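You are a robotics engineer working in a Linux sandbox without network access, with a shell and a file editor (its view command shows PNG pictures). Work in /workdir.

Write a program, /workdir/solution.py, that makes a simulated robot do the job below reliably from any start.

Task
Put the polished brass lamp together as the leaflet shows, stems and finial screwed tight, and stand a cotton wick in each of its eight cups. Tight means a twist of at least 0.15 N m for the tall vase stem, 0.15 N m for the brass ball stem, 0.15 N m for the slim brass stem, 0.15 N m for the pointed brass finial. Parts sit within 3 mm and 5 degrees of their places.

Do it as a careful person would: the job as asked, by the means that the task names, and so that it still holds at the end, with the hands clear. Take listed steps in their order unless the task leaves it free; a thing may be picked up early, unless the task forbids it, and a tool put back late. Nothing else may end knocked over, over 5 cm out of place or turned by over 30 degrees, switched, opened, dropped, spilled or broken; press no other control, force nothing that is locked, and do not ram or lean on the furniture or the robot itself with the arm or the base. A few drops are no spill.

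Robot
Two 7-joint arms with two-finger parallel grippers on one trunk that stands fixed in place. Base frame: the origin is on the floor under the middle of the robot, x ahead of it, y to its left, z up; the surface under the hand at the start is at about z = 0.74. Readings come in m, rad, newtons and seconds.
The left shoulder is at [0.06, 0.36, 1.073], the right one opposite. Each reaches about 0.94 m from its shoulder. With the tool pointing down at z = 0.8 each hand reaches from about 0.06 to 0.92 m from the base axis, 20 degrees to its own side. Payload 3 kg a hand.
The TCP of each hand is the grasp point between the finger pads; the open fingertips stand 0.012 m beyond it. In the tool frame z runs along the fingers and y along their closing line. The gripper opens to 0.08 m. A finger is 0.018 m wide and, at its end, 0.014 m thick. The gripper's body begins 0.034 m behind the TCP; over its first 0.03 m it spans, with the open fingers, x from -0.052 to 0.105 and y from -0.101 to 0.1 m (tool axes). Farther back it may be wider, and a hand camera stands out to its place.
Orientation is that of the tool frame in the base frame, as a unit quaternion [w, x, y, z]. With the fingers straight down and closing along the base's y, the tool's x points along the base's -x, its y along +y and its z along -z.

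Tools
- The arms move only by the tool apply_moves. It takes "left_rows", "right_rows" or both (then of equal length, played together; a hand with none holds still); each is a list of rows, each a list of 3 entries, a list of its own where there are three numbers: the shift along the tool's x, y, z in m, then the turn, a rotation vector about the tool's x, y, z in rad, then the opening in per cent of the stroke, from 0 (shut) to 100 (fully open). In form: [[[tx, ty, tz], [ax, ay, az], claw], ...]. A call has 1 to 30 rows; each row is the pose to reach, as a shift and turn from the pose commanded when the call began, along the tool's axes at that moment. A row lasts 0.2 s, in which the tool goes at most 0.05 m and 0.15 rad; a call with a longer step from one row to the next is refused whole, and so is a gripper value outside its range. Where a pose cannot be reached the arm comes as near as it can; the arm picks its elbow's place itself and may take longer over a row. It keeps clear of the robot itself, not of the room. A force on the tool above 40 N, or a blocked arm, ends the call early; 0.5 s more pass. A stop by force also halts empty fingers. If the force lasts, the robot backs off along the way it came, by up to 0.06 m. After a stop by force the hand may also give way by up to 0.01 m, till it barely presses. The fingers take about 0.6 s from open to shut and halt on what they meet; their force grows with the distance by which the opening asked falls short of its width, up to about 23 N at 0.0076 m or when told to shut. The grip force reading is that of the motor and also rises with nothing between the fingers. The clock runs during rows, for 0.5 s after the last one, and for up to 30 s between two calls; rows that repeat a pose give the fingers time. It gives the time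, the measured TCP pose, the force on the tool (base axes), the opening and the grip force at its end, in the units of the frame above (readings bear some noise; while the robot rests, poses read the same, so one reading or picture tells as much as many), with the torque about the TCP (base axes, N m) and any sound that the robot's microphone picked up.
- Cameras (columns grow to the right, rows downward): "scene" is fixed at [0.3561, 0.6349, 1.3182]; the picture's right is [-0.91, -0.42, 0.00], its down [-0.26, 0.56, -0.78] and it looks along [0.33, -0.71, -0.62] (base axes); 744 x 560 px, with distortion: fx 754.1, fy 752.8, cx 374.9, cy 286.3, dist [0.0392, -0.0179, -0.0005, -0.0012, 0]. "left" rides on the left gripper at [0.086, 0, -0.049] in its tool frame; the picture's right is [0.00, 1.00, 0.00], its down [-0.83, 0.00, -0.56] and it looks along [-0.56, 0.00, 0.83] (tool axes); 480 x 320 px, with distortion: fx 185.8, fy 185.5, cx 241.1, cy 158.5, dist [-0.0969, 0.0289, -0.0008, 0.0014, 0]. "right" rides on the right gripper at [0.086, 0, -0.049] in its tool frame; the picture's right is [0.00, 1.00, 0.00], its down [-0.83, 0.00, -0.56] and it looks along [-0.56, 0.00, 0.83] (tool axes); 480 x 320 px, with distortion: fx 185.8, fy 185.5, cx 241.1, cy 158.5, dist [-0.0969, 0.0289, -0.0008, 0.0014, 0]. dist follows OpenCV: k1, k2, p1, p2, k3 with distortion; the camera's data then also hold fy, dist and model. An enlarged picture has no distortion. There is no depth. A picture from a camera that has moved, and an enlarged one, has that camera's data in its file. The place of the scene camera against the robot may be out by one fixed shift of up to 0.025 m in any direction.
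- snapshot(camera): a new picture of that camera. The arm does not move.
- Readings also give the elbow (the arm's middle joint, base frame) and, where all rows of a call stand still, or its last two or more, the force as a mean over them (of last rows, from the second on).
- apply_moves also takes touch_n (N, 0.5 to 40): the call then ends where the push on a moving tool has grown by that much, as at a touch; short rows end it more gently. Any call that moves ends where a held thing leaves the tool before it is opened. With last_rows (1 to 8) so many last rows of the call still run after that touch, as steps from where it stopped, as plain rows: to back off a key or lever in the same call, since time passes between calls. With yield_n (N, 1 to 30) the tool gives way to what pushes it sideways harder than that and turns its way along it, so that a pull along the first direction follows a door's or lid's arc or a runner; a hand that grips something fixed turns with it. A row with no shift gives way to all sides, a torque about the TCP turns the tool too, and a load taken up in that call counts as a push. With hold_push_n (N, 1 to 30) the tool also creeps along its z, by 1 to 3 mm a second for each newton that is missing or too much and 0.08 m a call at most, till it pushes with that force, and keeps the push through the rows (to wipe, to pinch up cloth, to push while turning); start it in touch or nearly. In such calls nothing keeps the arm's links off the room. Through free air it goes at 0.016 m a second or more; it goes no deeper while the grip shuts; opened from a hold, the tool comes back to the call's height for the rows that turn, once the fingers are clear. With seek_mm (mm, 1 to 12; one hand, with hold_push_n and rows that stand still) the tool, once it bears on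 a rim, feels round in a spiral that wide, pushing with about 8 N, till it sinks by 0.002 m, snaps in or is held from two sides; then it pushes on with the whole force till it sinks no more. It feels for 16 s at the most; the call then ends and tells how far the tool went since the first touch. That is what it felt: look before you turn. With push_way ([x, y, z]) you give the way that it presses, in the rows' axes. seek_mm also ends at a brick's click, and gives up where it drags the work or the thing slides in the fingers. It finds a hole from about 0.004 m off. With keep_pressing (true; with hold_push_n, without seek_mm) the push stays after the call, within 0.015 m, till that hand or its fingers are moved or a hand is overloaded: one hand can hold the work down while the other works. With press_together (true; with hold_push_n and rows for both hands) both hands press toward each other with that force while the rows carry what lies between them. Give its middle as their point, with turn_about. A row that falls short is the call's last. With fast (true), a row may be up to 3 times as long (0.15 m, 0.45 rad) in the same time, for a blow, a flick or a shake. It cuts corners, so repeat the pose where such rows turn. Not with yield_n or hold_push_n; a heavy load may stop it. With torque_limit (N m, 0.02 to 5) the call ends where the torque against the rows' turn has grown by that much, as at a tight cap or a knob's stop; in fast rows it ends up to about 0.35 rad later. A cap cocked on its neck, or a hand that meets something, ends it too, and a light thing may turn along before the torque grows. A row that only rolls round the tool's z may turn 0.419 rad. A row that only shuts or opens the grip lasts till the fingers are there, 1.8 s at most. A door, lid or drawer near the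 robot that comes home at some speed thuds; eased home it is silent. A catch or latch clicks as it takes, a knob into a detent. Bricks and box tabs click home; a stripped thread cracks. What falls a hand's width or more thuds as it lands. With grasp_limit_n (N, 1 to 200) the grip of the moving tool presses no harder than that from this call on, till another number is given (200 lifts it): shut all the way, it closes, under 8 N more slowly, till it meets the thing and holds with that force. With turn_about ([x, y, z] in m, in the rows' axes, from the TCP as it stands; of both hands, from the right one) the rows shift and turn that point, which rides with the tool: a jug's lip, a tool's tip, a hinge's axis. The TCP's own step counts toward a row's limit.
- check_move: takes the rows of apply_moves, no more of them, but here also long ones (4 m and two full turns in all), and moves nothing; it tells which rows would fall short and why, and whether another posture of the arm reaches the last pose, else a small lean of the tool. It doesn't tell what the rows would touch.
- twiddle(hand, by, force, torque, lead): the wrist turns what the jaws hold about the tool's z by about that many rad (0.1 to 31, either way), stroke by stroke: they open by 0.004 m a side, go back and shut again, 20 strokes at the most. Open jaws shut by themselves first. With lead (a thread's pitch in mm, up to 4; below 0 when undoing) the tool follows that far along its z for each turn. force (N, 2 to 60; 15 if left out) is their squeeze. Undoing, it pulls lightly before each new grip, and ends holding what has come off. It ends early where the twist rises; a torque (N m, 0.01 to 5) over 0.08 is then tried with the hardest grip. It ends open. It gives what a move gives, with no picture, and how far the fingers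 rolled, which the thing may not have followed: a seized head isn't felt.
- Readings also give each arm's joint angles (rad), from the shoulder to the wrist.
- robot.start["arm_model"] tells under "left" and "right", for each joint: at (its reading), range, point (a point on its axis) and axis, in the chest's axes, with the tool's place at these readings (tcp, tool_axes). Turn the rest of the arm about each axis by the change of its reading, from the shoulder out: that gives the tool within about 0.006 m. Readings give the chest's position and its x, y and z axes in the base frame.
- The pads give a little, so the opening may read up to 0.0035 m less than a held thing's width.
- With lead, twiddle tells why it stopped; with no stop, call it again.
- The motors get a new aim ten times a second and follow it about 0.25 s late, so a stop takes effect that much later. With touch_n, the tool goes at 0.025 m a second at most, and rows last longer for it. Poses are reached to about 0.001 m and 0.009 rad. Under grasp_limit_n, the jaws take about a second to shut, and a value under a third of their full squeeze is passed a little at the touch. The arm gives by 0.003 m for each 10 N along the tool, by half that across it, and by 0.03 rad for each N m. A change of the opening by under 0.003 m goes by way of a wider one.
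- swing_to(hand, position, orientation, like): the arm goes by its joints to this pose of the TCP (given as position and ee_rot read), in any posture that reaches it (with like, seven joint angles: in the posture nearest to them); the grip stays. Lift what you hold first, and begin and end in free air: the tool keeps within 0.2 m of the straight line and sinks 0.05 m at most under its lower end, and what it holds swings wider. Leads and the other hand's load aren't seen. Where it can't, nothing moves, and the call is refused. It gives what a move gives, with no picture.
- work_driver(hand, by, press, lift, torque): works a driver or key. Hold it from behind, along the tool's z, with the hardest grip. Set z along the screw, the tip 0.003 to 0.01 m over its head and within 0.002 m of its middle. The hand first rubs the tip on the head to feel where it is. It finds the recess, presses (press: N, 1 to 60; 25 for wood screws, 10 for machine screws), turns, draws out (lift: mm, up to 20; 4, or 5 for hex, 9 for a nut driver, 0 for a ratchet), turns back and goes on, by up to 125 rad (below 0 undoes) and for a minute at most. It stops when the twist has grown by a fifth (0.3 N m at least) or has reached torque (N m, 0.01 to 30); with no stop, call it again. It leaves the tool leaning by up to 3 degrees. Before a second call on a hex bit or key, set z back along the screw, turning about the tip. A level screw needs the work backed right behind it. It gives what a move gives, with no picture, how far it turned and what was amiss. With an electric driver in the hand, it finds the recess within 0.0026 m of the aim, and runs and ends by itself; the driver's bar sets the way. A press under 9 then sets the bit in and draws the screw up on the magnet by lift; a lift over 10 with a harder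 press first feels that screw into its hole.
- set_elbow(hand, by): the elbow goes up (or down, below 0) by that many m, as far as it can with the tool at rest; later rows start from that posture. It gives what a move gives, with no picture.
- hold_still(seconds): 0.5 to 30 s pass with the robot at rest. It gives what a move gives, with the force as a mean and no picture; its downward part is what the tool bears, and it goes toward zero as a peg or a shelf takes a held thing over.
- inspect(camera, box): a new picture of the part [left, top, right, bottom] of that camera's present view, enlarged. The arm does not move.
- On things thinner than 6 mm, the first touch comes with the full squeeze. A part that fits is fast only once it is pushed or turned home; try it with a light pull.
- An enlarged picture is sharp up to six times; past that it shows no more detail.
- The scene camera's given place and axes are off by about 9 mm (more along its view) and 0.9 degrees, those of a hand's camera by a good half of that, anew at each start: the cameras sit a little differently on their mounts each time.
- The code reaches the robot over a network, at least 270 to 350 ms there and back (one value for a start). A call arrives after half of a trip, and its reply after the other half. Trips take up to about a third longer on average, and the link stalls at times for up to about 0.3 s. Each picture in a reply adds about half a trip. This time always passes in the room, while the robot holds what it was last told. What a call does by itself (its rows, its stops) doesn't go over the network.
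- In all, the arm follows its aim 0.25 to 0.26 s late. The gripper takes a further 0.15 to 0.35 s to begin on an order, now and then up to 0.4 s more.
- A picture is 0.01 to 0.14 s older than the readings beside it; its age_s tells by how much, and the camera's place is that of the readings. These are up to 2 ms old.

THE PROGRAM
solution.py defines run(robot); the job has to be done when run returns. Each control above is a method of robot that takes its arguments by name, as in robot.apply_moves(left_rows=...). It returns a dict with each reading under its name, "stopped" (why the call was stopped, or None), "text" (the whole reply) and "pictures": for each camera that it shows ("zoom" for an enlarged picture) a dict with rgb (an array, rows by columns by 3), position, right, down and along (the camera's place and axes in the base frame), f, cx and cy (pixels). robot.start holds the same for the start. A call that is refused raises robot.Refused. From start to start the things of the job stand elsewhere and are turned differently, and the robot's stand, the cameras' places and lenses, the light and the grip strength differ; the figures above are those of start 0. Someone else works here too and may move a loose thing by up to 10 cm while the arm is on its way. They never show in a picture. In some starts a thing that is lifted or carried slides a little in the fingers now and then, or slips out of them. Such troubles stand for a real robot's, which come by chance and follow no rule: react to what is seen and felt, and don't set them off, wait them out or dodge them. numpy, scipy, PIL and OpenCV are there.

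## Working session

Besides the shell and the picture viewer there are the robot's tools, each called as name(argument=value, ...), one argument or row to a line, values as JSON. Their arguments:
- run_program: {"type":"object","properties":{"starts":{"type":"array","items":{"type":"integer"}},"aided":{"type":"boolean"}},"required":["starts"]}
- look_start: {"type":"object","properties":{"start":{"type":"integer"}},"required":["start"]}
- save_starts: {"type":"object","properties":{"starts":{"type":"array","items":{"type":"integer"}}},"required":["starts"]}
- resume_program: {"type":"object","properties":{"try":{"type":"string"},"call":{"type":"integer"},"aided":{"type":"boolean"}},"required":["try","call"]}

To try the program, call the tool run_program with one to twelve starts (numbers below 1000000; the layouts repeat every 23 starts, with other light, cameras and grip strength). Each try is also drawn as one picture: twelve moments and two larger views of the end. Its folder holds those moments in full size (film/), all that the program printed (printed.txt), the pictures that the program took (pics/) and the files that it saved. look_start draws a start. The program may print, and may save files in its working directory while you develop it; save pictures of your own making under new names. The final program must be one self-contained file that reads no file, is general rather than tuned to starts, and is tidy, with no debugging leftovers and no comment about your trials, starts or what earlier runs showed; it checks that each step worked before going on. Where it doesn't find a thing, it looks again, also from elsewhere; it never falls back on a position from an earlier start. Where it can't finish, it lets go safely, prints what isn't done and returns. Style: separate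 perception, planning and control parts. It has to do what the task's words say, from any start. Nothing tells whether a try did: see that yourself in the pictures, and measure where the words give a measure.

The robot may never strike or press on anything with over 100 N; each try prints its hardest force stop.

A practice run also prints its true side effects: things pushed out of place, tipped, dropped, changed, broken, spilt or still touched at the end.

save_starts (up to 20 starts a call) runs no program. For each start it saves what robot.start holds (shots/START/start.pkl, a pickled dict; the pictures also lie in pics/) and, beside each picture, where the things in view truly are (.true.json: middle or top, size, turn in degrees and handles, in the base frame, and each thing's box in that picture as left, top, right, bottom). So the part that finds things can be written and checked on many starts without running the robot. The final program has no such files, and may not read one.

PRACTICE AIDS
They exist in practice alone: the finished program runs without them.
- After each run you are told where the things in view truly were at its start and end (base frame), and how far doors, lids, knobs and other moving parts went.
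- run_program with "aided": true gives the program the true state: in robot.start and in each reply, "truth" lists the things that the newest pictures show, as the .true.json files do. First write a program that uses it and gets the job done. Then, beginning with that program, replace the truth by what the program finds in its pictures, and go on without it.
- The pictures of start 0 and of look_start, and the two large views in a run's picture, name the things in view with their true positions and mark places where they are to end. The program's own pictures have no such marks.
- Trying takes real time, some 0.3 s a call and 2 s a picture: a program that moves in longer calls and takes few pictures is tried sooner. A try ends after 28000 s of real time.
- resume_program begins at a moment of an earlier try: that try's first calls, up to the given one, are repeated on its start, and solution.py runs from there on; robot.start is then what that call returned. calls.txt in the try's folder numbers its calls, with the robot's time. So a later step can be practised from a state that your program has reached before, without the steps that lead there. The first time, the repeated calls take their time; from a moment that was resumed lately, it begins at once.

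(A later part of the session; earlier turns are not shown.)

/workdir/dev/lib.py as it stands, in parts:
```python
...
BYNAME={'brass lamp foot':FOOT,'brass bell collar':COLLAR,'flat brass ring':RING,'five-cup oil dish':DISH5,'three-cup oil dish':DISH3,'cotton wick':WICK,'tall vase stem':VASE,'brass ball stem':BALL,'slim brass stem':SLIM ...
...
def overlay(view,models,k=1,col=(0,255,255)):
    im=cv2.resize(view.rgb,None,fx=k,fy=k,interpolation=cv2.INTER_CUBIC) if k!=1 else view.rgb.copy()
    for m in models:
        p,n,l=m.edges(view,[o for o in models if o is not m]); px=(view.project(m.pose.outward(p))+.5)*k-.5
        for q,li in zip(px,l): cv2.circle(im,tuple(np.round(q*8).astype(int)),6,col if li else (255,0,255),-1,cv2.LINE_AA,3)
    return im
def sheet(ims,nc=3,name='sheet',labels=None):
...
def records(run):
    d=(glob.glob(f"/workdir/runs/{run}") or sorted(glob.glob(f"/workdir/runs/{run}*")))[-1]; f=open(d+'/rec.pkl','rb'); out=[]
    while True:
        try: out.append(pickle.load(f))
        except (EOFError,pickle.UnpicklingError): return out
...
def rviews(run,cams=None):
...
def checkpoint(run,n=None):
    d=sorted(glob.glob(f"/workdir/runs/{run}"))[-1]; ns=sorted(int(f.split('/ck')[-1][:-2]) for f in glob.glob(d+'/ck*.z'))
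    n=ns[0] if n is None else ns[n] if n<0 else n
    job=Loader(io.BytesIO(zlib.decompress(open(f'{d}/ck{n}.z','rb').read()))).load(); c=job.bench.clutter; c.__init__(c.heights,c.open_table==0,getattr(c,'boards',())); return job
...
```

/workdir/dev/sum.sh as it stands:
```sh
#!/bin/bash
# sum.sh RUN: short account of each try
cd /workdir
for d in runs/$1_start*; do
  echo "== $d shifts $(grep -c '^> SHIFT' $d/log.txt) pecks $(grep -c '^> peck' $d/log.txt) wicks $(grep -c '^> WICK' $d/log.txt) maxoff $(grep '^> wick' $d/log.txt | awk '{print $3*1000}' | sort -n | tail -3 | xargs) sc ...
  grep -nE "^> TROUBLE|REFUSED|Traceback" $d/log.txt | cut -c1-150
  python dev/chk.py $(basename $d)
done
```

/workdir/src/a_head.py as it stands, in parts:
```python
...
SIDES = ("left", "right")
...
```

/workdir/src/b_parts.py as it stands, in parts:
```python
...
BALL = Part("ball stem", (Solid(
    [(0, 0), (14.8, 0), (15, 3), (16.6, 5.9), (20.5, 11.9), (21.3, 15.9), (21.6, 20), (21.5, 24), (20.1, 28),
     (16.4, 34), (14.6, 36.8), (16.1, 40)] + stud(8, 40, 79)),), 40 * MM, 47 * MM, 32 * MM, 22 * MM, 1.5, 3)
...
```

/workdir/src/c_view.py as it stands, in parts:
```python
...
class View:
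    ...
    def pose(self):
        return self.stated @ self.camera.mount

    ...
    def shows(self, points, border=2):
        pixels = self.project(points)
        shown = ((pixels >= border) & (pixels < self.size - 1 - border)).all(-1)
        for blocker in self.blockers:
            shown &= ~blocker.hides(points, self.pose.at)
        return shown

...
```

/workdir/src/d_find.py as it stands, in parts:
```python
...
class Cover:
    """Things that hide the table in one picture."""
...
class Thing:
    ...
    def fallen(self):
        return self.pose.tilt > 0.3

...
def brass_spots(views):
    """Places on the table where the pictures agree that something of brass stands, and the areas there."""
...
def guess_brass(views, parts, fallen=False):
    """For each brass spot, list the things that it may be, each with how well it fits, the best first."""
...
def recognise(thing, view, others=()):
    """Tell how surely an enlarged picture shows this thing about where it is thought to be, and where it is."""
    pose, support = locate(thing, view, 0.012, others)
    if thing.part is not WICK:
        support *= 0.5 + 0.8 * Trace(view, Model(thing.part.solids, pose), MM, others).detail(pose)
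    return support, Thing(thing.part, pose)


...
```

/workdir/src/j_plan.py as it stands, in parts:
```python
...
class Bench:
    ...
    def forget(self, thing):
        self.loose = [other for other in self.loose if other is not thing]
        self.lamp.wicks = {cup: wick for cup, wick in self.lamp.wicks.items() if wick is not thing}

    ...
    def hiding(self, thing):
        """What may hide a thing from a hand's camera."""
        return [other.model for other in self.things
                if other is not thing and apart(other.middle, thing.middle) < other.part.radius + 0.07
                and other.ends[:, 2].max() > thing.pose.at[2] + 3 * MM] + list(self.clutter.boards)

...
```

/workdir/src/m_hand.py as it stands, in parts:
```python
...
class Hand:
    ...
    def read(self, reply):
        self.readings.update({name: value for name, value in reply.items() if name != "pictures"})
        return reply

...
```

run_program(
  starts=[33,46,47,49,53,57,58,61,64],
  aided=true,
)

```text
start 33: the program ran to its end; ended at 2197 s after 754 calls; force stops 0; side effects: none; picture: runs/021_start33/film.png
truly, at the start (base frame, m): brass lamp foot middle [0.678, -0.077, 0.778], turned 89.0 degrees; brass bell collar middle [0.434, -0.035, 0.75], turned -9.0 degrees; flat brass ring middle [0.472, -0.384, 0.747], turned -114.0 degrees; five-cup oil dish middle [0.677, 0.141, 0.754], turned 115.0 degrees; three-cup oil dish middle [0.444, 0.095, 0.754], turned -106.0 degrees; cotton wick middle [0.526, -0.222, 0.757], turned -66.0 degrees; cotton wick middle [0.552, 0.027, 0.757], turned -3.0 degrees; cotton wick middle [0.602, -0.277, 0.757], turned -24.0 degrees; cotton wick middle [0.756, -0.381, 0.761], turned 81.0 degrees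; cotton wick middle [0.626, -0.228, 0.757], turned 173.0 degrees; cotton wick middle [0.518, -0.104, 0.757], turned -132.0 degrees; cotton wick middle [0.787, -0.171, 0.757], turned 98.0 degrees; cotton wick middle [0.782, -0.023, 0.757], turned 35.0 degrees; tall vase stem middle [0.551, -0.281, 0.785], turned 165.0 degrees; brass ball stem middle [0.618, -0.403, 0.779], turned 165.0 degrees; slim brass stem middle [0.618, 0.287, 0.79], turned 170.0 degrees
truly, at the end (base frame, m): brass lamp foot middle [0.621, -0.032, 0.778], turned 108.0 degrees; brass bell collar middle [0.622, -0.032, 0.795], turned 29.0 degrees; flat brass ring middle [0.621, -0.032, 0.877], turned -129.0 degrees; five-cup oil dish middle [0.626, -0.028, 0.938], turned 125.0 degrees; three-cup oil dish middle [0.61, -0.032, 1.028], turned -93.0 degrees; cotton wick middle [0.56, -0.03, 0.956], turned -45.0 degrees; cotton wick middle [0.604, 0.028, 0.956], turned -8.0 degrees; cotton wick middle [0.67, -0.069, 0.956], turned 24.0 degrees; cotton wick middle [0.642, -0.073, 1.046], turned 32.0 degrees; cotton wick middle [0.601, -0.089, 0.956], turned 68.0 degrees; cotton wick middle [0.672, 0.003, 0.956], turned -118.0 degrees; cotton wick middle [0.576, -0.03, 1.046], turned 19.0 degrees; cotton wick middle [0.646, 0.005, 1.046], turned 116.0 degrees; tall vase stem middle [0.621, -0.032, 0.85], turned 175.0 degrees; brass ball stem middle [0.621, -0.032, 0.923], turned -98.0 degrees; slim brass stem middle [0.621, -0.032, 1.002], turned 131.0 degrees
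The lamp is together and has a wick in each cup.

start 46: the program ran to its end; ended at 1048 s after 423 calls; force stops 0; side effects: none; picture: runs/021_start46/film.png
truly, at the start (base frame, m): brass lamp foot middle [0.703, -0.046, 0.778], turned 88.0 degrees; brass bell collar middle [0.826, -0.012, 0.75], turned -114.0 degrees; flat brass ring middle [0.486, -0.163, 0.747], turned 147.0 degrees; five-cup oil dish middle [0.764, 0.134, 0.754], turned -99.0 degrees; three-cup oil dish middle [0.543, 0.207, 0.754], turned -91.0 degrees; cotton wick middle [0.504, -0.076, 0.757], turned -7.0 degrees; cotton wick middle [0.573, 0.017, 0.757], turned -133.0 degrees; cotton wick middle [0.826, -0.106, 0.757], turned 127.0 degrees; cotton wick middle [0.609, -0.21, 0.757], turned -118.0 degrees; cotton wick middle [0.775, -0.411, 0.757], turned 78.0 degrees; cotton wick middle [0.648, -0.169, 0.757], turned -34.0 degrees; cotton wick middle [0.512, -0.423, 0.757], turned 128.0 degrees; cotton wick middle [0.688, -0.219, 0.757], turned -98.0 degrees; tall vase stem middle [0.598, 0.082, 0.785], turned 120.0 degrees; brass ball stem middle [0.444, -0.051, 0.779], turned -139.0 degrees; slim brass stem middle [0.544, 0.308, 0.79], turned 11.0 degrees
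truly, at the end (base frame, m): brass lamp foot middle [0.67, 0.001, 0.778], turned 75.0 degrees; brass bell collar middle [0.67, 0.001, 0.795], turned -109.0 degrees; flat brass ring middle [0.67, 0.001, 0.877], turned -143.0 degrees; five-cup oil dish middle [0.764, 0.134, 0.754], turned -99.0 degrees; three-cup oil dish middle [0.543, 0.207, 0.754], turned -91.0 degrees; cotton wick middle [0.504, -0.076, 0.757], turned -7.0 degrees; cotton wick middle [0.451, 0.02, 0.757], turned -43.0 degrees; cotton wick middle [0.56, -0.192, 0.757], turned 59.0 degrees; cotton wick middle [0.609, -0.21, 0.757], turned -118.0 degrees; cotton wick middle [0.775, -0.411, 0.757], turned 78.0 degrees; cotton wick middle [0.648, -0.169, 0.757], turned -34.0 degrees; cotton wick middle [0.512, -0.423, 0.757], turned 128.0 degrees; cotton wick middle [0.688, -0.219, 0.757], turned -98.0 degrees; tall vase stem middle [0.67, 0.001, 0.85], turned 103.0 degrees; brass ball stem middle [0.413, -0.108, 0.756], turned 112.0 degrees; pointed brass finial middle [0.522, 0.004, 0.772], turned -163.0 degrees
Stopped: the ball stem was not found.
Not done: the ball stem is not on the lamp; the five-cup dish is not on the lamp; the slim stem is not on the lamp; the three-cup dish is not on the lamp; the finial is not on the lamp; 8 of the cups have no wick.

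start 47: the program ran to its end; ended at 1941 s after 661 calls; force stops 0; side effects: none; picture: runs/021_start47/film.png
truly, at the start (base frame, m): brass lamp foot middle [0.767, 0.022, 0.778], turned -19.0 degrees; brass bell collar middle [0.622, 0.163, 0.75], turned -145.0 degrees; flat brass ring middle [0.48, -0.133, 0.747], turned 130.0 degrees; five-cup oil dish middle [0.781, 0.2, 0.754], turned -89.0 degrees; three-cup oil dish middle [0.692, 0.362, 0.754], turned 124.0 degrees; cotton wick middle [0.591, -0.09, 0.757], turned 104.0 degrees; cotton wick middle [0.607, 0.059, 0.757], turned 39.0 degrees; cotton wick middle [0.883, -0.235, 0.757], turned 41.0 degrees; cotton wick middle [0.55, -0.211, 0.757], turned 4.0 degrees; cotton wick middle [0.754, -0.171, 0.761], turned 5.0 degrees; cotton wick middle [0.652, 0.08, 0.757], turned -78.0 degrees; cotton wick middle [0.588, -0.012, 0.757], turned 101.0 degrees; cotton wick middle [0.474, -0.214, 0.757], turned 112.0 degrees; tall vase stem middle [0.642, -0.025, 0.785], turned -101.0 degrees; brass ball stem middle [0.649, -0.17, 0.779], turned -82.0 degrees; slim brass stem middle [0.853, 0.317, 0.79], turned 14.0 degrees
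truly, at the end (base frame, m): brass lamp foot middle [0.55, 0.08, 0.778], turned 10.0 degrees; brass bell collar middle [0.55, 0.08, 0.795], turned -77.0 degrees; flat brass ring middle [0.55, 0.081, 0.877], turned 150.0 degrees; five-cup oil dish middle [0.547, 0.085, 0.938], turned -148.0 degrees; three-cup oil dish middle [0.562, 0.08, 1.028], turned 89.0 degrees; cotton wick middle [0.491, 0.066, 0.956], turned 56.0 degrees; cotton wick middle [0.527, 0.043, 1.046], turned 174.0 degrees; cotton wick middle [0.547, 0.019, 0.956], turned -19.0 degrees; cotton wick middle [0.591, 0.127, 0.956], turned -51.0 degrees; tall vase stem middle [0.55, 0.08, 0.85], turned -125.0 degrees; brass ball stem middle [0.55, 0.08, 0.923], turned -78.0 degrees; slim brass stem middle [0.55, 0.08, 1.002], turned -37.0 degrees; pointed brass finial middle [0.55, 0.08, 1.074], turned 49.0 degrees; long-stemmed strainer middle [0.584, -0.387, 0.801], turned 90.0 degrees; round-bellied steamer pot middle [0.659, -0.541, 0.795], turned -90.0 degrees; white sock middle [0.532, 0.619, 0.748]
The lamp is together and has a wick in each cup.

start 49: the program ran to its end; ended at 2237 s after 765 calls; force stops 0; side effects: none; picture: runs/021_start49/film.png
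truly, at the start (base frame, m): brass lamp foot middle [0.73, 0.081, 0.778], turned 101.0 degrees; brass bell collar middle [0.617, -0.052, 0.75], turned -26.0 degrees; flat brass ring middle [0.716, -0.123, 0.747], turned -81.0 degrees; five-cup oil dish middle [0.836, 0.258, 0.754], turned -87.0 degrees; three-cup oil dish middle [0.483, 0.222, 0.754], turned 161.0 degrees; cotton wick middle [0.856, 0.095, 0.757], turned -71.0 degrees; cotton wick middle [0.505, 0.107, 0.757], turned 173.0 degrees; cotton wick middle [0.766, -0.302, 0.757], turned -54.0 degrees; cotton wick middle [0.78, -0.119, 0.761], turned 3.0 degrees; cotton wick middle [0.673, 0.192, 0.757], turned 117.0 degrees; cotton wick middle [0.861, -0.013, 0.757], turned -32.0 degrees; cotton wick middle [0.539, 0.034, 0.757], turned -89.0 degrees; cotton wick middle [0.796, -0.153, 0.761], turned 101.0 degrees; tall vase stem middle [0.528, -0.189, 0.785], turned 173.0 degrees; brass ball stem middle [0.665, -0.209, 0.779], turned -74.0 degrees; slim brass stem middle [0.823, 0.384, 0.79], turned -17.0 degrees
truly, at the end (base frame, m): brass lamp foot middle [0.499, -0.09, 0.778], turned 55.0 degrees; brass bell collar middle [0.499, -0.091, 0.795], turned -41.0 degrees; flat brass ring middle [0.499, -0.09, 0.877], turned -73.0 degrees; five-cup oil dish middle [0.494, -0.089, 0.938], turned -106.0 degrees; three-cup oil dish middle [0.508, -0.082, 1.028], turned 137.0 degrees; cotton wick middle [0.513, -0.134, 1.046], turned 39.0 degrees; cotton wick middle [0.499, -0.028, 0.956], turned -179.0 degrees; cotton wick middle [0.538, -0.138, 0.956], turned -124.0 degrees; cotton wick middle [0.465, -0.14, 0.956], turned 52.0 degrees; cotton wick middle [0.456, -0.08, 1.046], turned -42.0 degrees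; cotton wick middle [0.56, -0.069, 0.956], turned 59.0 degrees; cotton wick middle [0.441, -0.072, 0.956], turned 1.0 degrees; cotton wick middle [0.53, -0.056, 1.046], turned 133.0 degrees; tall vase stem middle [0.499, -0.09, 0.85], turned 137.0 degrees; brass ball stem middle [0.499, -0.09, 0.923], turned -70.0 degrees; slim brass stem middle [0.499, -0.09, 1.002], turned -77.0 degrees
The lamp is together and has a wick in each cup.

start 53: the program ran to its end; ended at 1950 s after 665 calls; force stops 0; side effects: none; picture: runs/021_start53/film.png
truly, at the start (base frame, m): brass lamp foot middle [0.612, -0.046, 0.778], turned 2.0 degrees; brass bell collar middle [0.412, 0.051, 0.75], turned 4.0 degrees; flat brass ring middle [0.472, -0.277, 0.747], turned -37.0 degrees; five-cup oil dish middle [0.711, 0.185, 0.754], turned -86.0 degrees; three-cup oil dish middle [0.461, 0.199, 0.754], turned 157.0 degrees; cotton wick middle [0.471, 0.053, 0.757], turned 38.0 degrees; cotton wick middle [0.735, 0.008, 0.757], turned -83.0 degrees; cotton wick middle [0.488, 0.008, 0.757], turned 78.0 degrees; cotton wick middle [0.878, -0.299, 0.757], turned 170.0 degrees; cotton wick middle [0.73, -0.066, 0.757], turned 12.0 degrees; cotton wick middle [0.741, -0.169, 0.761], turned -26.0 degrees; cotton wick middle [0.8, -0.318, 0.757], turned 67.0 degrees; cotton wick middle [0.541, -0.181, 0.757], turned 21.0 degrees; tall vase stem middle [0.592, 0.172, 0.785], turned -152.0 degrees; brass ball stem middle [0.731, -0.436, 0.779], turned -72.0 degrees; slim brass stem middle [0.79, 0.342, 0.79], turned 5.0 degrees
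truly, at the end (base frame, m): brass lamp foot middle [0.632, -0.009, 0.778], turned 0.0 degrees; brass bell collar middle [0.631, -0.009, 0.795], turned 13.0 degrees; flat brass ring middle [0.632, -0.008, 0.877], turned -21.0 degrees; five-cup oil dish middle [0.625, -0.008, 0.938], turned -93.0 degrees; three-cup oil dish middle [0.638, 0.0, 1.028], turned 144.0 degrees; cotton wick middle [0.615, 0.051, 0.956], turned 41.0 degrees; cotton wick middle [0.658, 0.027, 1.046], turned 47.0 degrees; cotton wick middle [0.682, 0.025, 0.956], turned 81.0 degrees; cotton wick middle [0.586, -0.004, 1.046], turned 69.0 degrees; cotton wick middle [0.679, -0.047, 0.956], turned 6.0 degrees; cotton wick middle [0.609, -0.065, 0.956], turned 18.0 degrees; cotton wick middle [0.65, -0.051, 1.046], turned -63.0 degrees; cotton wick middle [0.569, -0.005, 0.956], turned -13.0 degrees; tall vase stem middle [0.632, -0.009, 0.85], turned -176.0 degrees; brass ball stem middle [0.632, -0.009, 0.923], turned -2.0 degrees; slim brass stem middle [0.632, -0.009, 1.002], turned -49.0 degrees
The lamp is together and has a wick in each cup.

start 57: the program ran to its end; ended at 2138 s after 754 calls; force stops 0; side effects: none; picture: runs/021_start57/film.png
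truly, at the start (base frame, m): brass lamp foot middle [0.709, 0.105, 0.778], turned -19.0 degrees; brass bell collar middle [0.535, 0.065, 0.75], turned 7.0 degrees; flat brass ring middle [0.412, -0.179, 0.747], turned 142.0 degrees; five-cup oil dish middle [0.821, 0.311, 0.754], turned 76.0 degrees; three-cup oil dish middle [0.401, 0.217, 0.754], turned -68.0 degrees; cotton wick middle [0.629, -0.106, 0.757], turned 63.0 degrees; cotton wick middle [0.525, -0.06, 0.757], turned 91.0 degrees; cotton wick middle [0.691, -0.403, 0.757], turned 127.0 degrees; cotton wick middle [0.629, -0.246, 0.757], turned -134.0 degrees; cotton wick middle [0.72, -0.249, 0.761], turned -59.0 degrees; cotton wick middle [0.666, -0.02, 0.757], turned -121.0 degrees; cotton wick middle [0.843, -0.319, 0.757], turned -30.0 degrees; cotton wick middle [0.719, -0.296, 0.761], turned 167.0 degrees; tall vase stem middle [0.416, -0.1, 0.785], turned -101.0 degrees; brass ball stem middle [0.472, -0.347, 0.779], turned -97.0 degrees; slim brass stem middle [0.538, 0.2, 0.79], turned -165.0 degrees
truly, at the end (base frame, m): brass lamp foot middle [0.6, 0.069, 0.778], turned -59.0 degrees; brass bell collar middle [0.599, 0.07, 0.795], turned 3.0 degrees; flat brass ring middle [0.6, 0.07, 0.877], turned 150.0 degrees; five-cup oil dish middle [0.605, 0.066, 0.938], turned 58.0 degrees; three-cup oil dish middle [0.589, 0.064, 1.028], turned -62.0 degrees; cotton wick middle [0.576, 0.126, 0.956], turned 42.0 degrees; cotton wick middle [0.646, 0.109, 0.956], turned 101.0 degrees; cotton wick middle [0.638, 0.044, 1.046], turned 88.0 degrees; cotton wick middle [0.585, 0.01, 0.956], turned -144.0 degrees; cotton wick middle [0.652, 0.036, 0.956], turned -89.0 degrees; cotton wick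 middle [0.537, 0.066, 0.956], turned -70.0 degrees; cotton wick middle [0.559, 0.048, 1.046], turned 177.0 degrees; cotton wick middle [0.601, 0.113, 1.046], turned -121.0 degrees; tall vase stem middle [0.6, 0.069, 0.85], turned -105.0 degrees; brass ball stem middle [0.6, 0.069, 0.923], turned -62.0 degrees; slim brass stem middle [0.6, 0.069, 1.002], turned -149.0 degrees
The lamp is together and has a wick in each cup.

start 58: the program ran to its end; ended at 1954 s after 649 calls; force stops 0; side effects: none; picture: runs/021_start58/film.png
truly, at the start (base frame, m): brass lamp foot middle [0.708, -0.014, 0.778], turned -29.0 degrees; brass bell collar middle [0.463, 0.055, 0.75], turned 128.0 degrees; flat brass ring middle [0.459, -0.189, 0.747], turned -103.0 degrees; five-cup oil dish middle [0.701, 0.169, 0.754], turned -89.0 degrees; three-cup oil dish middle [0.494, 0.282, 0.754], turned 101.0 degrees; cotton wick middle [0.587, -0.272, 0.757], turned -126.0 degrees; cotton wick middle [0.587, -0.055, 0.757], turned 150.0 degrees; cotton wick middle [0.798, -0.158, 0.757], turned 1.0 degrees; cotton wick middle [0.55, -0.223, 0.757], turned 127.0 degrees; cotton wick middle [0.546, -0.009, 0.757], turned -136.0 degrees; cotton wick middle [0.755, -0.161, 0.761], turned 122.0 degrees; cotton wick middle [0.715, -0.328, 0.761], turned -40.0 degrees; cotton wick middle [0.512, -0.311, 0.757], turned -134.0 degrees; tall vase stem middle [0.619, -0.215, 0.785], turned -118.0 degrees; brass ball stem middle [0.546, -0.13, 0.779], turned -34.0 degrees; slim brass stem middle [0.856, 0.277, 0.79], turned 159.0 degrees
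truly, at the end (base frame, m): brass lamp foot middle [0.649, 0.002, 0.778], turned -42.0 degrees; brass bell collar middle [0.649, 0.002, 0.795], turned 145.0 degrees; flat brass ring middle [0.649, 0.002, 0.877], turned -105.0 degrees; five-cup oil dish middle [0.643, 0.002, 0.938], turned -86.0 degrees; three-cup oil dish middle [0.661, 0.0, 1.028], turned 82.0 degrees; cotton wick middle [0.702, -0.03, 0.956], turned -86.0 degrees; cotton wick middle [0.588, -0.001, 0.956], turned 171.0 degrees; cotton wick middle [0.693, -0.004, 1.046], turned 169.0 degrees; cotton wick middle [0.635, -0.056, 0.956], turned 137.0 degrees; cotton wick middle [0.627, 0.06, 0.956], turned -157.0 degrees; cotton wick middle [0.697, 0.042, 0.956], turned 22.0 degrees; cotton wick middle [0.621, -0.033, 1.046], turned 149.0 degrees; cotton wick middle [0.633, 0.044, 1.046], turned -74.0 degrees; tall vase stem middle [0.649, 0.002, 0.85], turned -122.0 degrees; brass ball stem middle [0.649, 0.002, 0.923], turned -47.0 degrees; slim brass stem middle [0.649, 0.002, 1.002], turned 153.0 degrees
The lamp is together and has a wick in each cup.

start 61: the program ran to its end; ended at 2244 s after 772 calls; force stops 0; side effects: none; picture: runs/021_start61/film.png
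truly, at the start (base frame, m): brass lamp foot middle [0.687, 0.0, 0.778], turned 2.0 degrees; brass bell collar middle [0.6, 0.163, 0.75], turned 177.0 degrees; flat brass ring middle [0.503, -0.159, 0.747], turned 39.0 degrees; five-cup oil dish middle [0.688, 0.296, 0.754], turned 178.0 degrees; three-cup oil dish middle [0.461, 0.193, 0.754], turned -139.0 degrees; cotton wick middle [0.535, -0.08, 0.757], turned 111.0 degrees; cotton wick middle [0.61, -0.303, 0.757], turned -37.0 degrees; cotton wick middle [0.626, -0.164, 0.757], turned -158.0 degrees; cotton wick middle [0.533, 0.028, 0.757], turned 64.0 degrees; cotton wick middle [0.649, -0.394, 0.757], turned -13.0 degrees; cotton wick middle [0.695, -0.394, 0.757], turned 107.0 degrees; cotton wick middle [0.588, -0.027, 0.757], turned -91.0 degrees; cotton wick middle [0.752, -0.104, 0.757], turned 116.0 degrees; tall vase stem middle [0.552, -0.294, 0.785], turned -132.0 degrees; brass ball stem middle [0.413, -0.189, 0.779], turned 81.0 degrees; slim brass stem middle [0.884, 0.248, 0.79], turned -39.0 degrees
truly, at the end (base frame, m): brass lamp foot middle [0.621, 0.04, 0.778], turned -5.0 degrees; brass bell collar middle [0.621, 0.04, 0.795], turned 159.0 degrees; flat brass ring middle [0.621, 0.041, 0.877], turned 148.0 degrees; five-cup oil dish middle [0.615, 0.041, 0.938], turned -92.0 degrees; three-cup oil dish middle [0.614, 0.05, 1.028], turned -142.0 degrees; cotton wick middle [0.603, 0.101, 0.956], turned 70.0 degrees; cotton wick middle [0.665, 0.048, 1.046], turned -37.0 degrees; cotton wick middle [0.6, -0.016, 0.956], turned -140.0 degrees; cotton wick middle [0.56, 0.043, 0.956], turned 94.0 degrees; cotton wick middle [0.593, 0.076, 1.046], turned 179.0 degrees; cotton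 wick middle [0.604, -0.002, 1.046], turned 20.0 degrees; cotton wick middle [0.672, 0.077, 0.956], turned -151.0 degrees; cotton wick middle [0.669, 0.004, 0.956], turned 16.0 degrees; tall vase stem middle [0.621, 0.04, 0.85], turned -124.0 degrees; brass ball stem middle [0.621, 0.04, 0.923], turned 77.0 degrees; slim brass stem middle [0.621, 0.04, 1.002], turned -124.0 degrees
The lamp is together and has a wick in each cup.

start 64: the program ran to its end; ended at 2208 s after 782 calls; force stops 0; side effects: none; picture: runs/021_start64/film.png
truly, at the start (base frame, m): brass lamp foot middle [0.638, 0.091, 0.778], turned 90.0 degrees; brass bell collar middle [0.472, 0.394, 0.75], turned 59.0 degrees; flat brass ring middle [0.521, -0.198, 0.747], turned 146.0 degrees; five-cup oil dish middle [0.699, 0.262, 0.754], turned -95.0 degrees; three-cup oil dish middle [0.704, 0.436, 0.754], turned -108.0 degrees; cotton wick middle [0.532, 0.132, 0.757], turned -132.0 degrees; cotton wick middle [0.56, -0.047, 0.757], turned 9.0 degrees; cotton wick middle [0.538, 0.043, 0.757], turned 12.0 degrees; cotton wick middle [0.593, -0.199, 0.757], turned -123.0 degrees; cotton wick middle [0.713, -0.347, 0.757], turned 78.0 degrees; cotton wick middle [0.63, -0.042, 0.757], turned -146.0 degrees; cotton wick middle [0.738, 0.127, 0.757], turned -96.0 degrees; cotton wick middle [0.649, -0.196, 0.757], turned -21.0 degrees; tall vase stem middle [0.761, 0.019, 0.785], turned -20.0 degrees; brass ball stem middle [0.616, -0.136, 0.779], turned 108.0 degrees; slim brass stem middle [0.933, 0.365, 0.79], turned -31.0 degrees
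truly, at the end (base frame, m): brass lamp foot middle [0.508, 0.092, 0.778], turned 78.0 degrees; brass bell collar middle [0.509, 0.092, 0.795], turned 28.0 degrees; flat brass ring middle [0.509, 0.092, 0.877], turned 173.0 degrees; five-cup oil dish middle [0.505, 0.096, 0.938], turned -147.0 degrees; three-cup oil dish middle [0.502, 0.101, 1.028], turned -148.0 degrees; cotton wick middle [0.448, 0.075, 0.956], turned 29.0 degrees; cotton wick middle [0.506, 0.031, 0.956], turned -84.0 degrees; cotton wick middle [0.488, 0.051, 1.046], turned -118.0 degrees; tall vase stem middle [0.508, 0.092, 0.85], turned -31.0 degrees; slim brass stem middle [0.508, 0.092, 1.002], turned -145.0 degrees; pointed brass finial middle [0.508, 0.092, 1.074], turned 71.0 degrees; long-stemmed strainer middle [0.534, -0.337, 0.801], turned 90.0 degrees; round-bellied steamer pot middle [0.609, -0.491, 0.795], turned -90.0 degrees; steamer tube middle [0.654, -0.362, 0.817], turned 90.0 degrees; red rubber collar middle [0.529, -0.622, 0.752], turned 90.0 degrees; white sock middle [0.482, 0.669, 0.748]
The lamp is together and has a wick in each cup.
```

```bash
cd /workdir; dev/sum.sh 021 | cut -c1-400; grep -n -B12 -A25 "TROUBLE" runs/021_start46/log.txt | cut -c1-220 | tail -70
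```

```text
== runs/021_start33 shifts 4 pecks 11 wicks 10 maxoff 1.08 1.207 2.097 screwed TT TT TT TT
362:> TROUBLE Lost the flat ring is not where it was
1018:> TROUBLE Shifted the cotton wick is off the place that was planned for
754 apply [ 0.621 -0.032] [(5, 35, [(-109, -1.6, -0.4, 0, 0), (-37, -0.6, -0.1, 0, 0), (34, -0.1, -0.6, 0, 0), (106, 0.4, -1.3, 0, 0), (178, -1, -0.9, 0, 0)]), (3, 57, [(-63, 1.1, 0.1, 0, 0), (56, -0.3, -0.8, 0, 0), (177, 0, 0.4, 0, 0)])]
== runs/021_start46 shifts 4 pecks 3 wicks 0 maxoff  screwed TT
360:> TROUBLE Lost the ball stem has slipped out of the fingers
== runs/021_start47 shifts 6 pecks 13 wicks 8 maxoff 1.14 1.245 1.405 screwed TT TT TT TT
661 apply [0.55 0.08] [(5, 50, [(-167, -1.4, -0.7, 0, 0), (-93, -0.9, 1.3, 0, 0), (-22, 0.4, 0.4, 0, 0), (49, 0.4, -1.2, 0, 0), (121, -0.1, -0.9, 0, 0)]), (3, 119, [(-122, -1.4, -0.7, 0, 0), (-1, 0, -0.2, 0, 0), (117, 1.1, -1.5, 0, 0)])]
== runs/021_start49 shifts 7 pecks 16 wicks 9 maxoff 1.494 1.508 2.258 screwed TT TT TT TT
765 apply [ 0.499 -0.09 ] [(5, 20, [(-124, -1.5, -0.2, 0, 0), (-51, -0.2, 1.2, 0, 0), (19, 2.5, -1.1, 0, 0), (90, 0, -2.2, 0, 0), (163, -1.3, -1.3, 0, 0)]), (3, 47, [(-72, 1.2, 0.5, 0, 0), (48, 1, 0.5, 0, 0), (167, -0.9, -0.1, 0, 0)])]
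== runs/021_start53 shifts 5 pecks 15 wicks 8 maxoff 0.9144 1.423 1.445 screwed TT TT TT TT
665 apply [ 0.632 -0.009] [(5, 33, [(-112, -1.5, -1.4, 0, 0), (-39, -1.6, 0, 0, 0), (34, -1.5, 1.3, 0, 0), (106, 0.4, 0.9, 0, 0), (176, 1.1, -0.7, 0, 0)]), (3, 54, [(-67, 0.7, -0.6, 0, 0), (54, -0.6, 0.1, 0, 0), (174, 1.3, -0.2, 0, 0)])]
== runs/021_start57 shifts 6 pecks 11 wicks 9 maxoff 1.135 1.169 1.23 screwed TT TT TT TT
227:> TROUBLE Lost the lamp foot is not where it was
936:> TROUBLE Lost the cotton wick has slipped out of the fingers
754 apply [0.6   0.069] [(5, 40, [(-177, 1.1, -1.4, 0, 0), (-104, -1.1, -0.3, 0, 0), (-32, -0.4, -0.4, 0, 0), (41, -1, 1.1, 0, 0), (113, -0.2, 0.9, 0, 0)]), (3, 88, [(-153, 1.1, -0.7, 0, 0), (-33, 0.5, -1.1, 0, 0), (89, -1, 0.5, 0, 0)])]
== runs/021_start58 shifts 5 pecks 9 wicks 8 maxoff 1.372 1.538 1.637 screwed TT TT TT TT
649 apply [0.649 0.002] [(5, 40, [(-177, -0.9, -1.3, 0, 0), (-104, -2.3, 0.5, 0, 0), (-31, -0.1, 0.9, 0, 0), (40, 0.5, -0.2, 0, 0), (111, 0, -1.3, 0, 0)]), (3, 112, [(-129, -0.2, -0.5, 0, 0), (-8, -0.6, 0.2, 0, 0), (111, -0.1, -0.9, 0, 0)])]
== runs/021_start61 shifts 6 pecks 12 wicks 10 maxoff 1.404 1.405 1.427 screwed TT TT TT TT
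473:> TROUBLE Lost the five-cup dish is not where it was
1006:> TROUBLE Lost the cotton wick has slipped out of the fingers
1050:> TROUBLE Lost the cotton wick has slipped out of the fingers
772 apply [0.621 0.04 ] [(5, 34, [(-111, -2.2, -0.6, 0, 0), (-37, -2, 1.2, 0, 0), (36, 1, 2.1, 0, 0), (106, 1.6, 0.5, 0, 0), (177, -0.9, -0.9, 0, 0)]), (3, 8, [(-112, 0.3, -0, 0, 0), (10, -0.3, 1.8, 0, 0), (128, 0.6, -0.1, 0, 0)])]
== runs/021_start64 shifts 6 pecks 13 wicks 8 maxoff 1.327 1.378 1.566 screwed TT TT TT TT
782 apply [0.508 0.092] [(5, 51, [(-164, 0.4, 0.9, 0, 0), (-92, -1, 1.2, 0, 0), (-22, -0.5, -1.1, 0, 0), (50, -1.7, -1.4, 0, 0), (122, -1.8, -1, 0, 0)]), (3, 2, [(-116, 0.6, 1.6, 0, 0), (1, 0, -0.6, 0, 0), (122, -0.1, 0.2, 0, 0)])]
348-> sight ball_stem[444.  -49.6 740. ] P[443.2 -49.9 740. ][0. 0. 0.] 0.9783
349-#267 696s apply r n19 [0.4433, -0.0495, 0.8229] F [0.8, 0.1, 0.7] w 0.0464 0.2 {'touch_n': 6} 
350-#268 inspect
351-> sight ball_stem[443.2 -49.9 740. ] P[442.7 -49.9 740. ][0. 0. 0.] 0.8929
352-> both ball_stem[442.8 -50.  740. ] P[442.8 -50.  740. ][0. 0. 0.]
353-#269 699s apply r n9 [0.4425, -0.0504, 0.7859] F [-0.6, -0.4, 0.3] w 0.0464 0.1 {'touch_n': 6} 
354-#270 701s apply r n1 [0.4428, -0.0506, 0.7862] F [-0.4, -0.7, -0.5] w 0.0304 34.1 {'grasp_limit_n': 200} 
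355-#271 inspect
356-> gripped ball_stem[442.8 -50.  740. ] P[442.4 -49.1 740. ][0. 0. 0.] 0.8865
357-> held ball_stem[442.6 -49.6 740. ] P[-0.5  0.7 46.3][ -0.2  -0.  -40.1]
358-#272 704s apply r n7 [0.4424, -0.0508, 0.7942] F [-0.1, -0.6, -3.5] w 0.0304 33.6  
359-#273 707s apply r n10 [0.4417, -0.0506, 0.8976] F [-0.8, 0.3, -0.6] w 0.0 24.3  ['heard: thud', 'stopped in row 10 (right hand): the held thing left the tool; the commanded pose is now the measured one']
360:> TROUBLE Lost the ball stem has slipped out of the fingers
361-== checkpoint 273 cpu 134
362-#274 714s apply r n26 [0.3895, -0.0799, 0.939] F [0.1, -0.4, 0.2] w 0.0796 0.0  
363-#275 inspect
364-> confirm ball_stem[441.6 -49.5 740. ] P[435.8 -74.  740. ][ 0.  0. -0.] 0.01156
365-#276 721s apply r n28 [0.415, -0.0642, 0.9094] F [-0.5, -0.2, 0.7] w 0.0796 0.1  
366-#277 inspect
367-> confirm ball_stem[441.6 -49.5 740. ] P[432.3 -75.  740. ][ 0.  0. -0.] 0.002636
368-#278 726s apply r n15 [0.3813, -0.441, 1.1015] F [1.1, -0.2, 0.0] w 0.0796 0.1  
369-#279 729s apply l n13 [0.4203, 0.1197, 1.079] F [0.3, 1.0, 0.4] w 0.0804 0.1  
370-#280 731s set_e l n0 [0.4204, 0.12, 1.0791] F [-0.7, 0.7, -0.5] w 0.0804 0.1 {'hand': 'left', 'by': 0.030737946808166106} 
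371-#281 snapshot
372-#282 734s apply l n8 [0.5507, 0.1214, 1.0794] F [-0.8, -0.6, 0.2] w 0.0804 0.0  
373-#283 snapshot
374-#284 737s apply l n8 [0.6804, 0.1202, 1.0794] F [-1.0, -1.1, -0.6] w 0.0804 0.0  
375-#285 snapshot
376-#286 741s apply l n15 [0.3787, 0.4392, 1.1004] F [0.5, 0.1, 0.7] w 0.0804 0.0  
377-#287 745s apply r n13 [0.4194, -0.1192, 1.08] F [-0.6, -0.3, -0.5] w 0.0796 0.0  
378-#288 746s set_e r n0 [0.4193, -0.1192, 1.08] F [-0.3, 0.1, -0.4] w 0.0796 0.0 {'hand': 'right', 'by': 0.009828413537366965} 
379-#289 snapshot
380-#290 749s apply r n8 [0.5501, -0.1193, 1.0787] F [0.3, 0.3, -1.3] w 0.0796 0.1  
381-#291 snapshot
382-#292 752s apply r n8 [0.6811, -0.1208, 1.0806] F [-1.6, -0.8, -0.6] w 0.0796 0.1  
383-#293 snapshot
384-#294 756s apply r n12 [0.4191, -0.3, 1.0799] F [0.6, 0.1, 0.2] w 0.0796 0.1  
385-#295 snapshot
```

View /workdir/runs/021_start46/film.png

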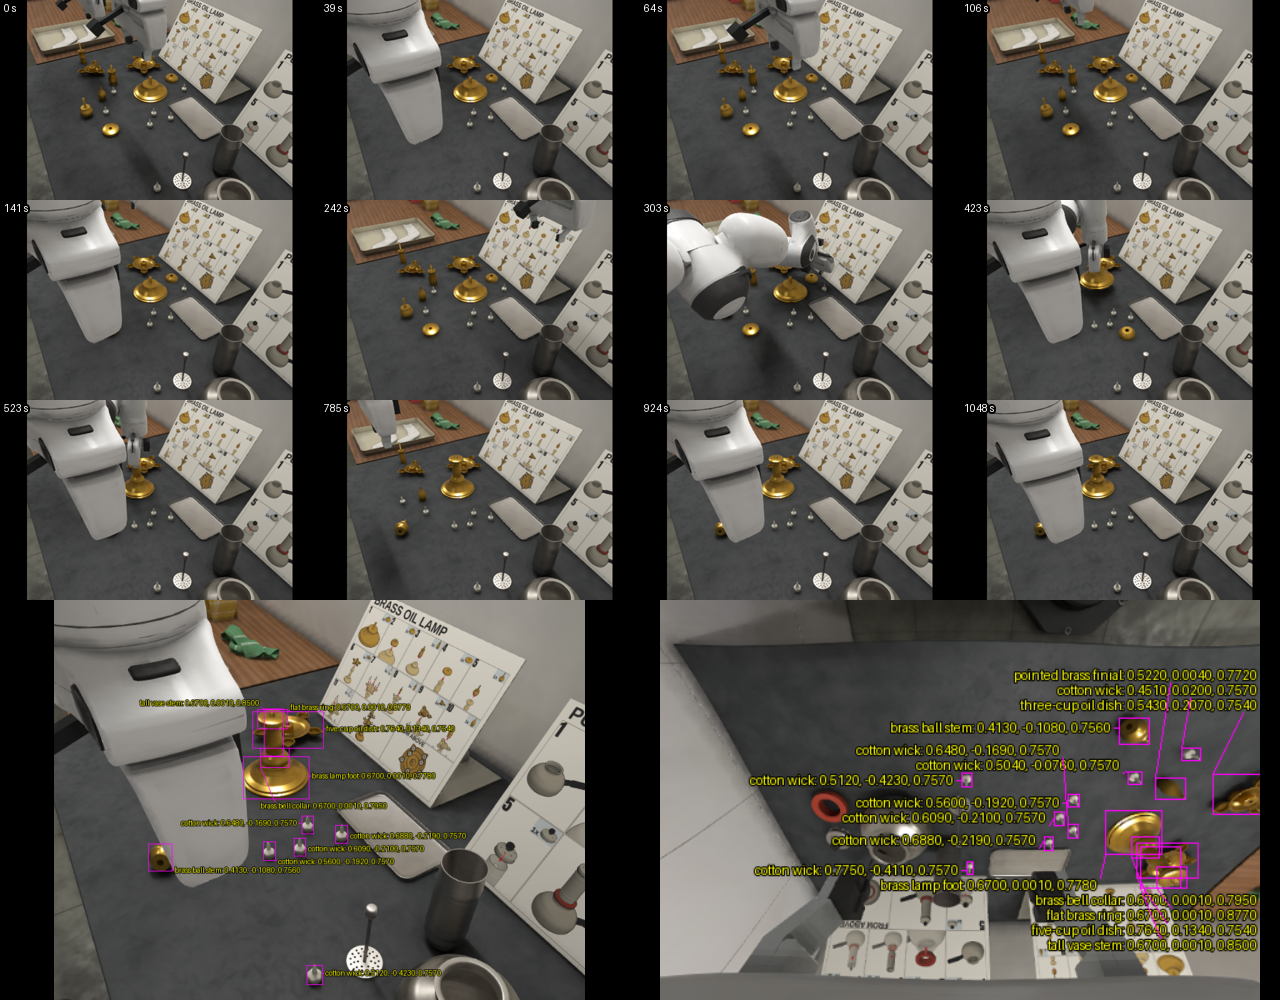

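```bash
cd /workdir && cat > dev/s2.py <<'EOF'
exec(open('/workdir/dev/lib.py').read())
run='021_start46'
job=checkpoint(run,273); b=job.bench; cams={s:job.hands[s].camera for s in SIDES}
V,_=rviews(run,cams)
R=records(run)
print([t for t in R[-1][2]['truth'] if 'ball' in t['name']])
b.forget(next(t for t in b.loose if t.part is BALL))
ims=[];lab=[]
print([(v.n,v.dist.any()) for v in V if v.n>273])
views=[v for v in V if 281<=v.n<=300 and v.dist.any()]
for v in views: v.blockers+=[*b.clutter.boards,Cover(v,b.things)]
print(len(views),[(s.round(3),round(ar*1e6)) for s,ar in brass_spots(views)])
for o in guess_brass(views,[BALL],True):
    print([(round(s,2),t.pose.at.round(3),round(t.pose.tilt,1)) for s,t in o[:5]])
    things=[t for s,t in o[:20] if s>o[0][0]-.2]
    for v in V:
        if v.n>297 and not v.dist.any() and v.shows(things[0].middle):
            res=sorted([recognise(t,v,b.hiding(t)) for t in things],key=lambda r:-r[0])
            print(v.n,[(round(s,2),t.pose.at.round(3),round(t.pose.tilt,2)) for s,t in res[:3]])
            ims.append(overlay(v,[res[0][1].model])); lab.append(v.n)
sheet(ims[:9],3,labels=lab)
EOF
python dev/s2.py
```

```text
[{'name': 'brass ball stem', 'centre': [0.413, -0.108, 0.756], 'size': [0.044, 0.043, 0.079], 'yaw': 112.0, 'tilt': 108, 'foot_top_z': [0.717, 0.795]}]
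[(275, np.False_), (277, np.False_), (281, np.True_), (283, np.True_), (285, np.True_), (289, np.True_), (291, np.True_), (293, np.True_), (295, np.True_), (297, np.True_), (300, np.False_), (302, np.False_), (305, np.False_), (309, np.False_), (314, np.False_), (316, np.False_), (321, np.False_), (323, np.True_), (325, np.True_), (327, np.True_), (329, np.True_), (331, np.True_), (333, np.True_), (335, np.True_), (337, np.True_), (339, np.True_), (342, np.True_), (344, np.True_), (346, np.True_), (348, np.True_), (350, np.True_), (352, np.True_), (354, np.True_), (356, np.True_), (358, np.True_), (361, np.False_), (364, np.False_), (367, np.True_), (369, np.True_), (372, np.True_), (374, np.True_), (376, np.True_), (378, np.True_), (380, np.True_), (382, np.True_), (384, np.True_), (386, np.True_), (388, np.True_), (390, np.True_), (393, np.True_), (395, np.True_), (398, np.True_), (400, np.True_), (402, np.True_), (404, np.True_), (406, np.True_), (408, np.True_), (410, np.True_), (412, np.True_), (414, np.True_), (416, np.True_), (419, np.False_), (422, np.False_)]
8 [(array([ 0.405, -0.124,  0.74 ]), 1280), (array([0.84 , 0.612, 0.74 ]), 144), (array([0.856, 0.58 , 0.74 ]), 144), (array([0.868, 0.685, 0.74 ]), 528), (array([0.913, 0.528, 0.74 ]), 480)]
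[(np.float64(0.8), array([ 0.405, -0.124,  0.74 ]), np.float64(0.0)), (np.float64(0.79), array([ 0.396, -0.144,  0.764]), np.float64(1.7)), (np.float64(0.71), array([ 0.389, -0.138,  0.764]), np.float64(1.7)), (np.float64(0.7), array([ 0.405, -0.104,  0.764]), np.float64(1.7)), (np.float64(0.7), array([ 0.387, -0.133,  0.764]), np.float64(1.7))]
305 [(np.float64(0.42), array([ 0.397, -0.141,  0.764]), np.float64(1.68)), (np.float64(0.42), array([ 0.397, -0.141,  0.764]), np.float64(1.68)), (np.float64(0.27), array([ 0.413, -0.105,  0.764]), np.float64(1.68))]
364 [(np.float64(0.38), array([ 0.395, -0.142,  0.764]), np.float64(1.68)), (np.float64(0.37), array([ 0.395, -0.142,  0.764]), np.float64(1.68)), (np.float64(0.27), array([ 0.404, -0.123,  0.74 ]), np.float64(0.0))]
422 [(np.float64(0.33), array([ 0.396, -0.14 ,  0.764]), np.float64(1.68)), (np.float64(0.33), array([ 0.396, -0.14 ,  0.764]), np.float64(1.68)), (np.float64(0.26), array([ 0.414, -0.105,  0.764]), np.float64(1.68))]
[(np.float64(0.54), array([0.85 , 0.651, 0.764]), np.float64(1.7)), (np.float64(0.54), array([0.842, 0.668, 0.764]), np.float64(1.7)), (np.float64(0.53), array([0.866, 0.66 , 0.764]), np.float64(1.7)), (np.float64(0.53), array([0.838, 0.685, 0.764]), np.float64(1.7)), (np.float64(0.53), array([0.842, 0.702, 0.764]), np.float64(1.7))]
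300 [(np.float64(0.25), array([0.854, 0.651, 0.764]), np.float64(1.68)), (np.float64(0.23), array([0.83 , 0.687, 0.764]), np.float64(1.68)), (np.float64(0.22), array([0.855, 0.656, 0.764]), np.float64(1.68))]
361 [(np.float64(0.19), array([0.872, 0.71 , 0.764]), np.float64(1.68)), (np.float64(0.17), array([0.871, 0.651, 0.764]), np.float64(1.68)), (np.float64(0.17), array([0.864, 0.712, 0.764]), np.float64(1.68))]
419 [(np.float64(0.15), array([0.866, 0.713, 0.764]), np.float64(1.68)), (np.float64(0.15), array([0.872, 0.649, 0.764]), np.float64(1.68)), (np.float64(0.13), array([0.859, 0.711, 0.764]), np.float64(1.68))]
[(np.float64(0.45), array([0.9  , 0.505, 0.764]), np.float64(1.7)), (np.float64(0.45), array([0.935, 0.521, 0.764]), np.float64(1.7)), (np.float64(0.45), array([0.893, 0.513, 0.764]), np.float64(1.7)), (np.float64(0.44), array([0.907, 0.5  , 0.764]), np.float64(1.7)), (np.float64(0.43), array([0.913, 0.5  , 0.764]), np.float64(1.7))]
302 [(np.float64(0.25), array([0.875, 0.561, 0.764]), np.float64(1.68)), (np.float64(0.22), array([0.933, 0.517, 0.764]), np.float64(1.68)), (np.float64(0.21), array([0.881, 0.566, 0.764]), np.float64(1.68))]
```

View /workdir/tmp/sheet.png

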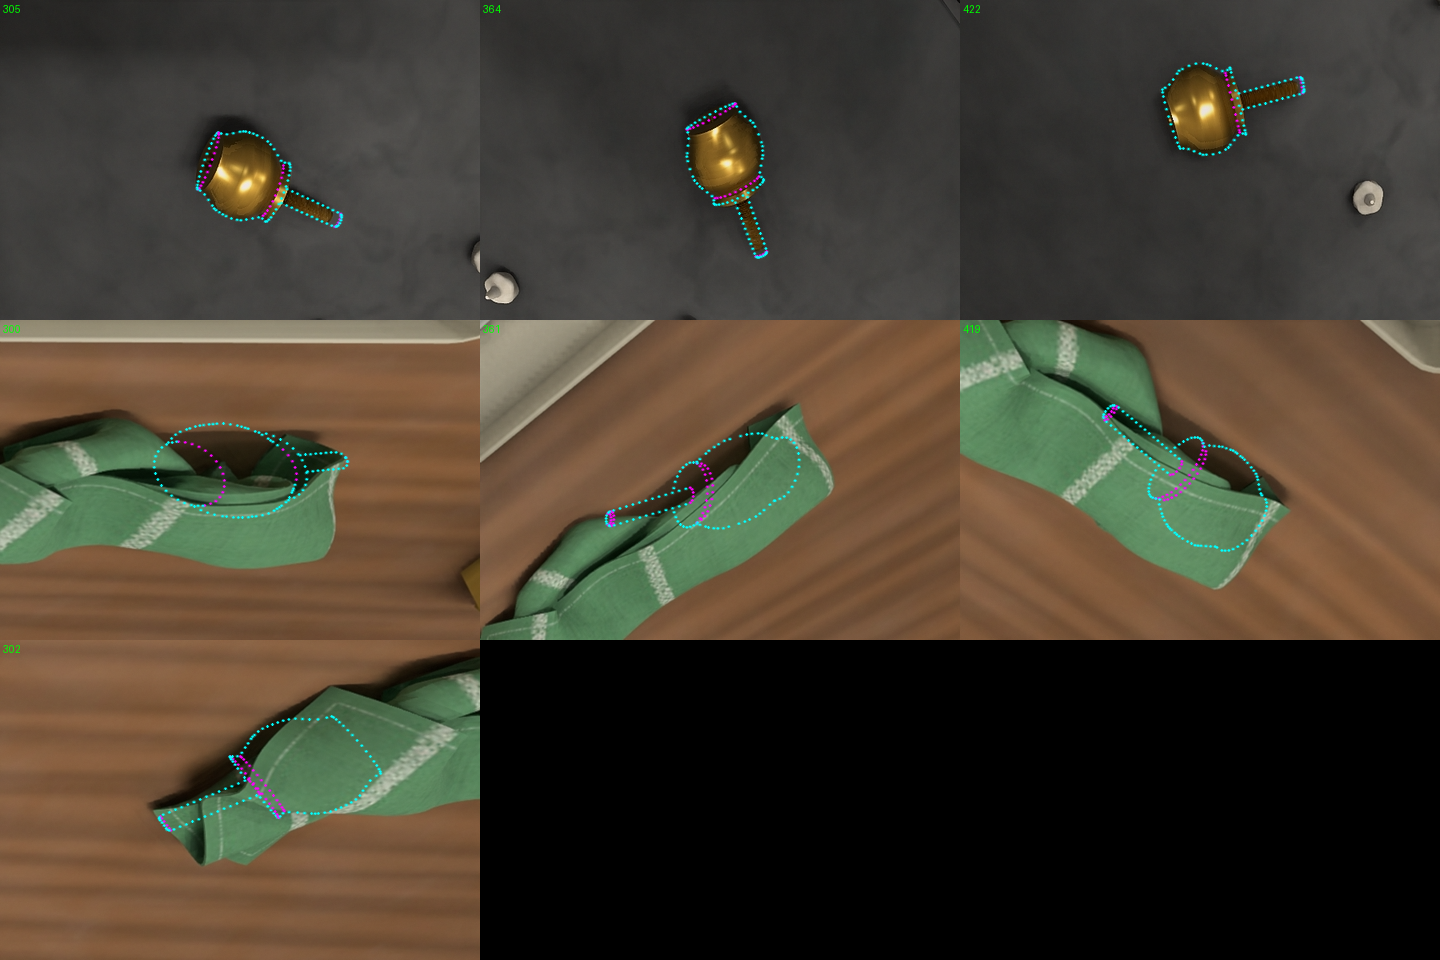

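```bash
cd /workdir && cat > dev/s3.py <<'EOF'
exec(open('/workdir/dev/lib.py').read())
out={}
for d in sorted(glob.glob('/workdir/runs/*/rec.pkl')):
    run=d.split('/')[-2]
    try: R=records(run)
    except Exception as e: continue
    seen=Counter(); first={}
    for n,r in enumerate(R):
        if isinstance(r[2],dict) and r[2].get('truth') and r[0] in('inspect','snapshot'):
            for t in r[2]['truth']:
                if t['name'] in BYNAME and t['tilt']>8:
                    k=(t['name'],t['tilt'],tuple(np.round(t['centre'],2))); seen[k]+=1; first.setdefault(k,(n,t['centre']))
    for k,c in seen.items():
        if c>=3: out.setdefault(k[0],[]).append((run,k[1],c,*first[k]))
for k,v in out.items():
    print(k)
    for x in v: print('  ',x)
pickle.dump(out,open('tmp/fallen.pkl','wb'))
EOF
python dev/s3.py
```

```text
cotton wick
   ('016_start12', 90, 162, 178, [0.636, -0.308, 0.749])
   ('020_start33', 90, 53, 291, [0.463, -0.193, 0.749])
tall vase stem
   ('020_start33', 94, 53, 291, [0.527, -0.198, 0.757])
brass ball stem
   ('021_start46', 108, 63, 275, [0.413, -0.108, 0.756])
```

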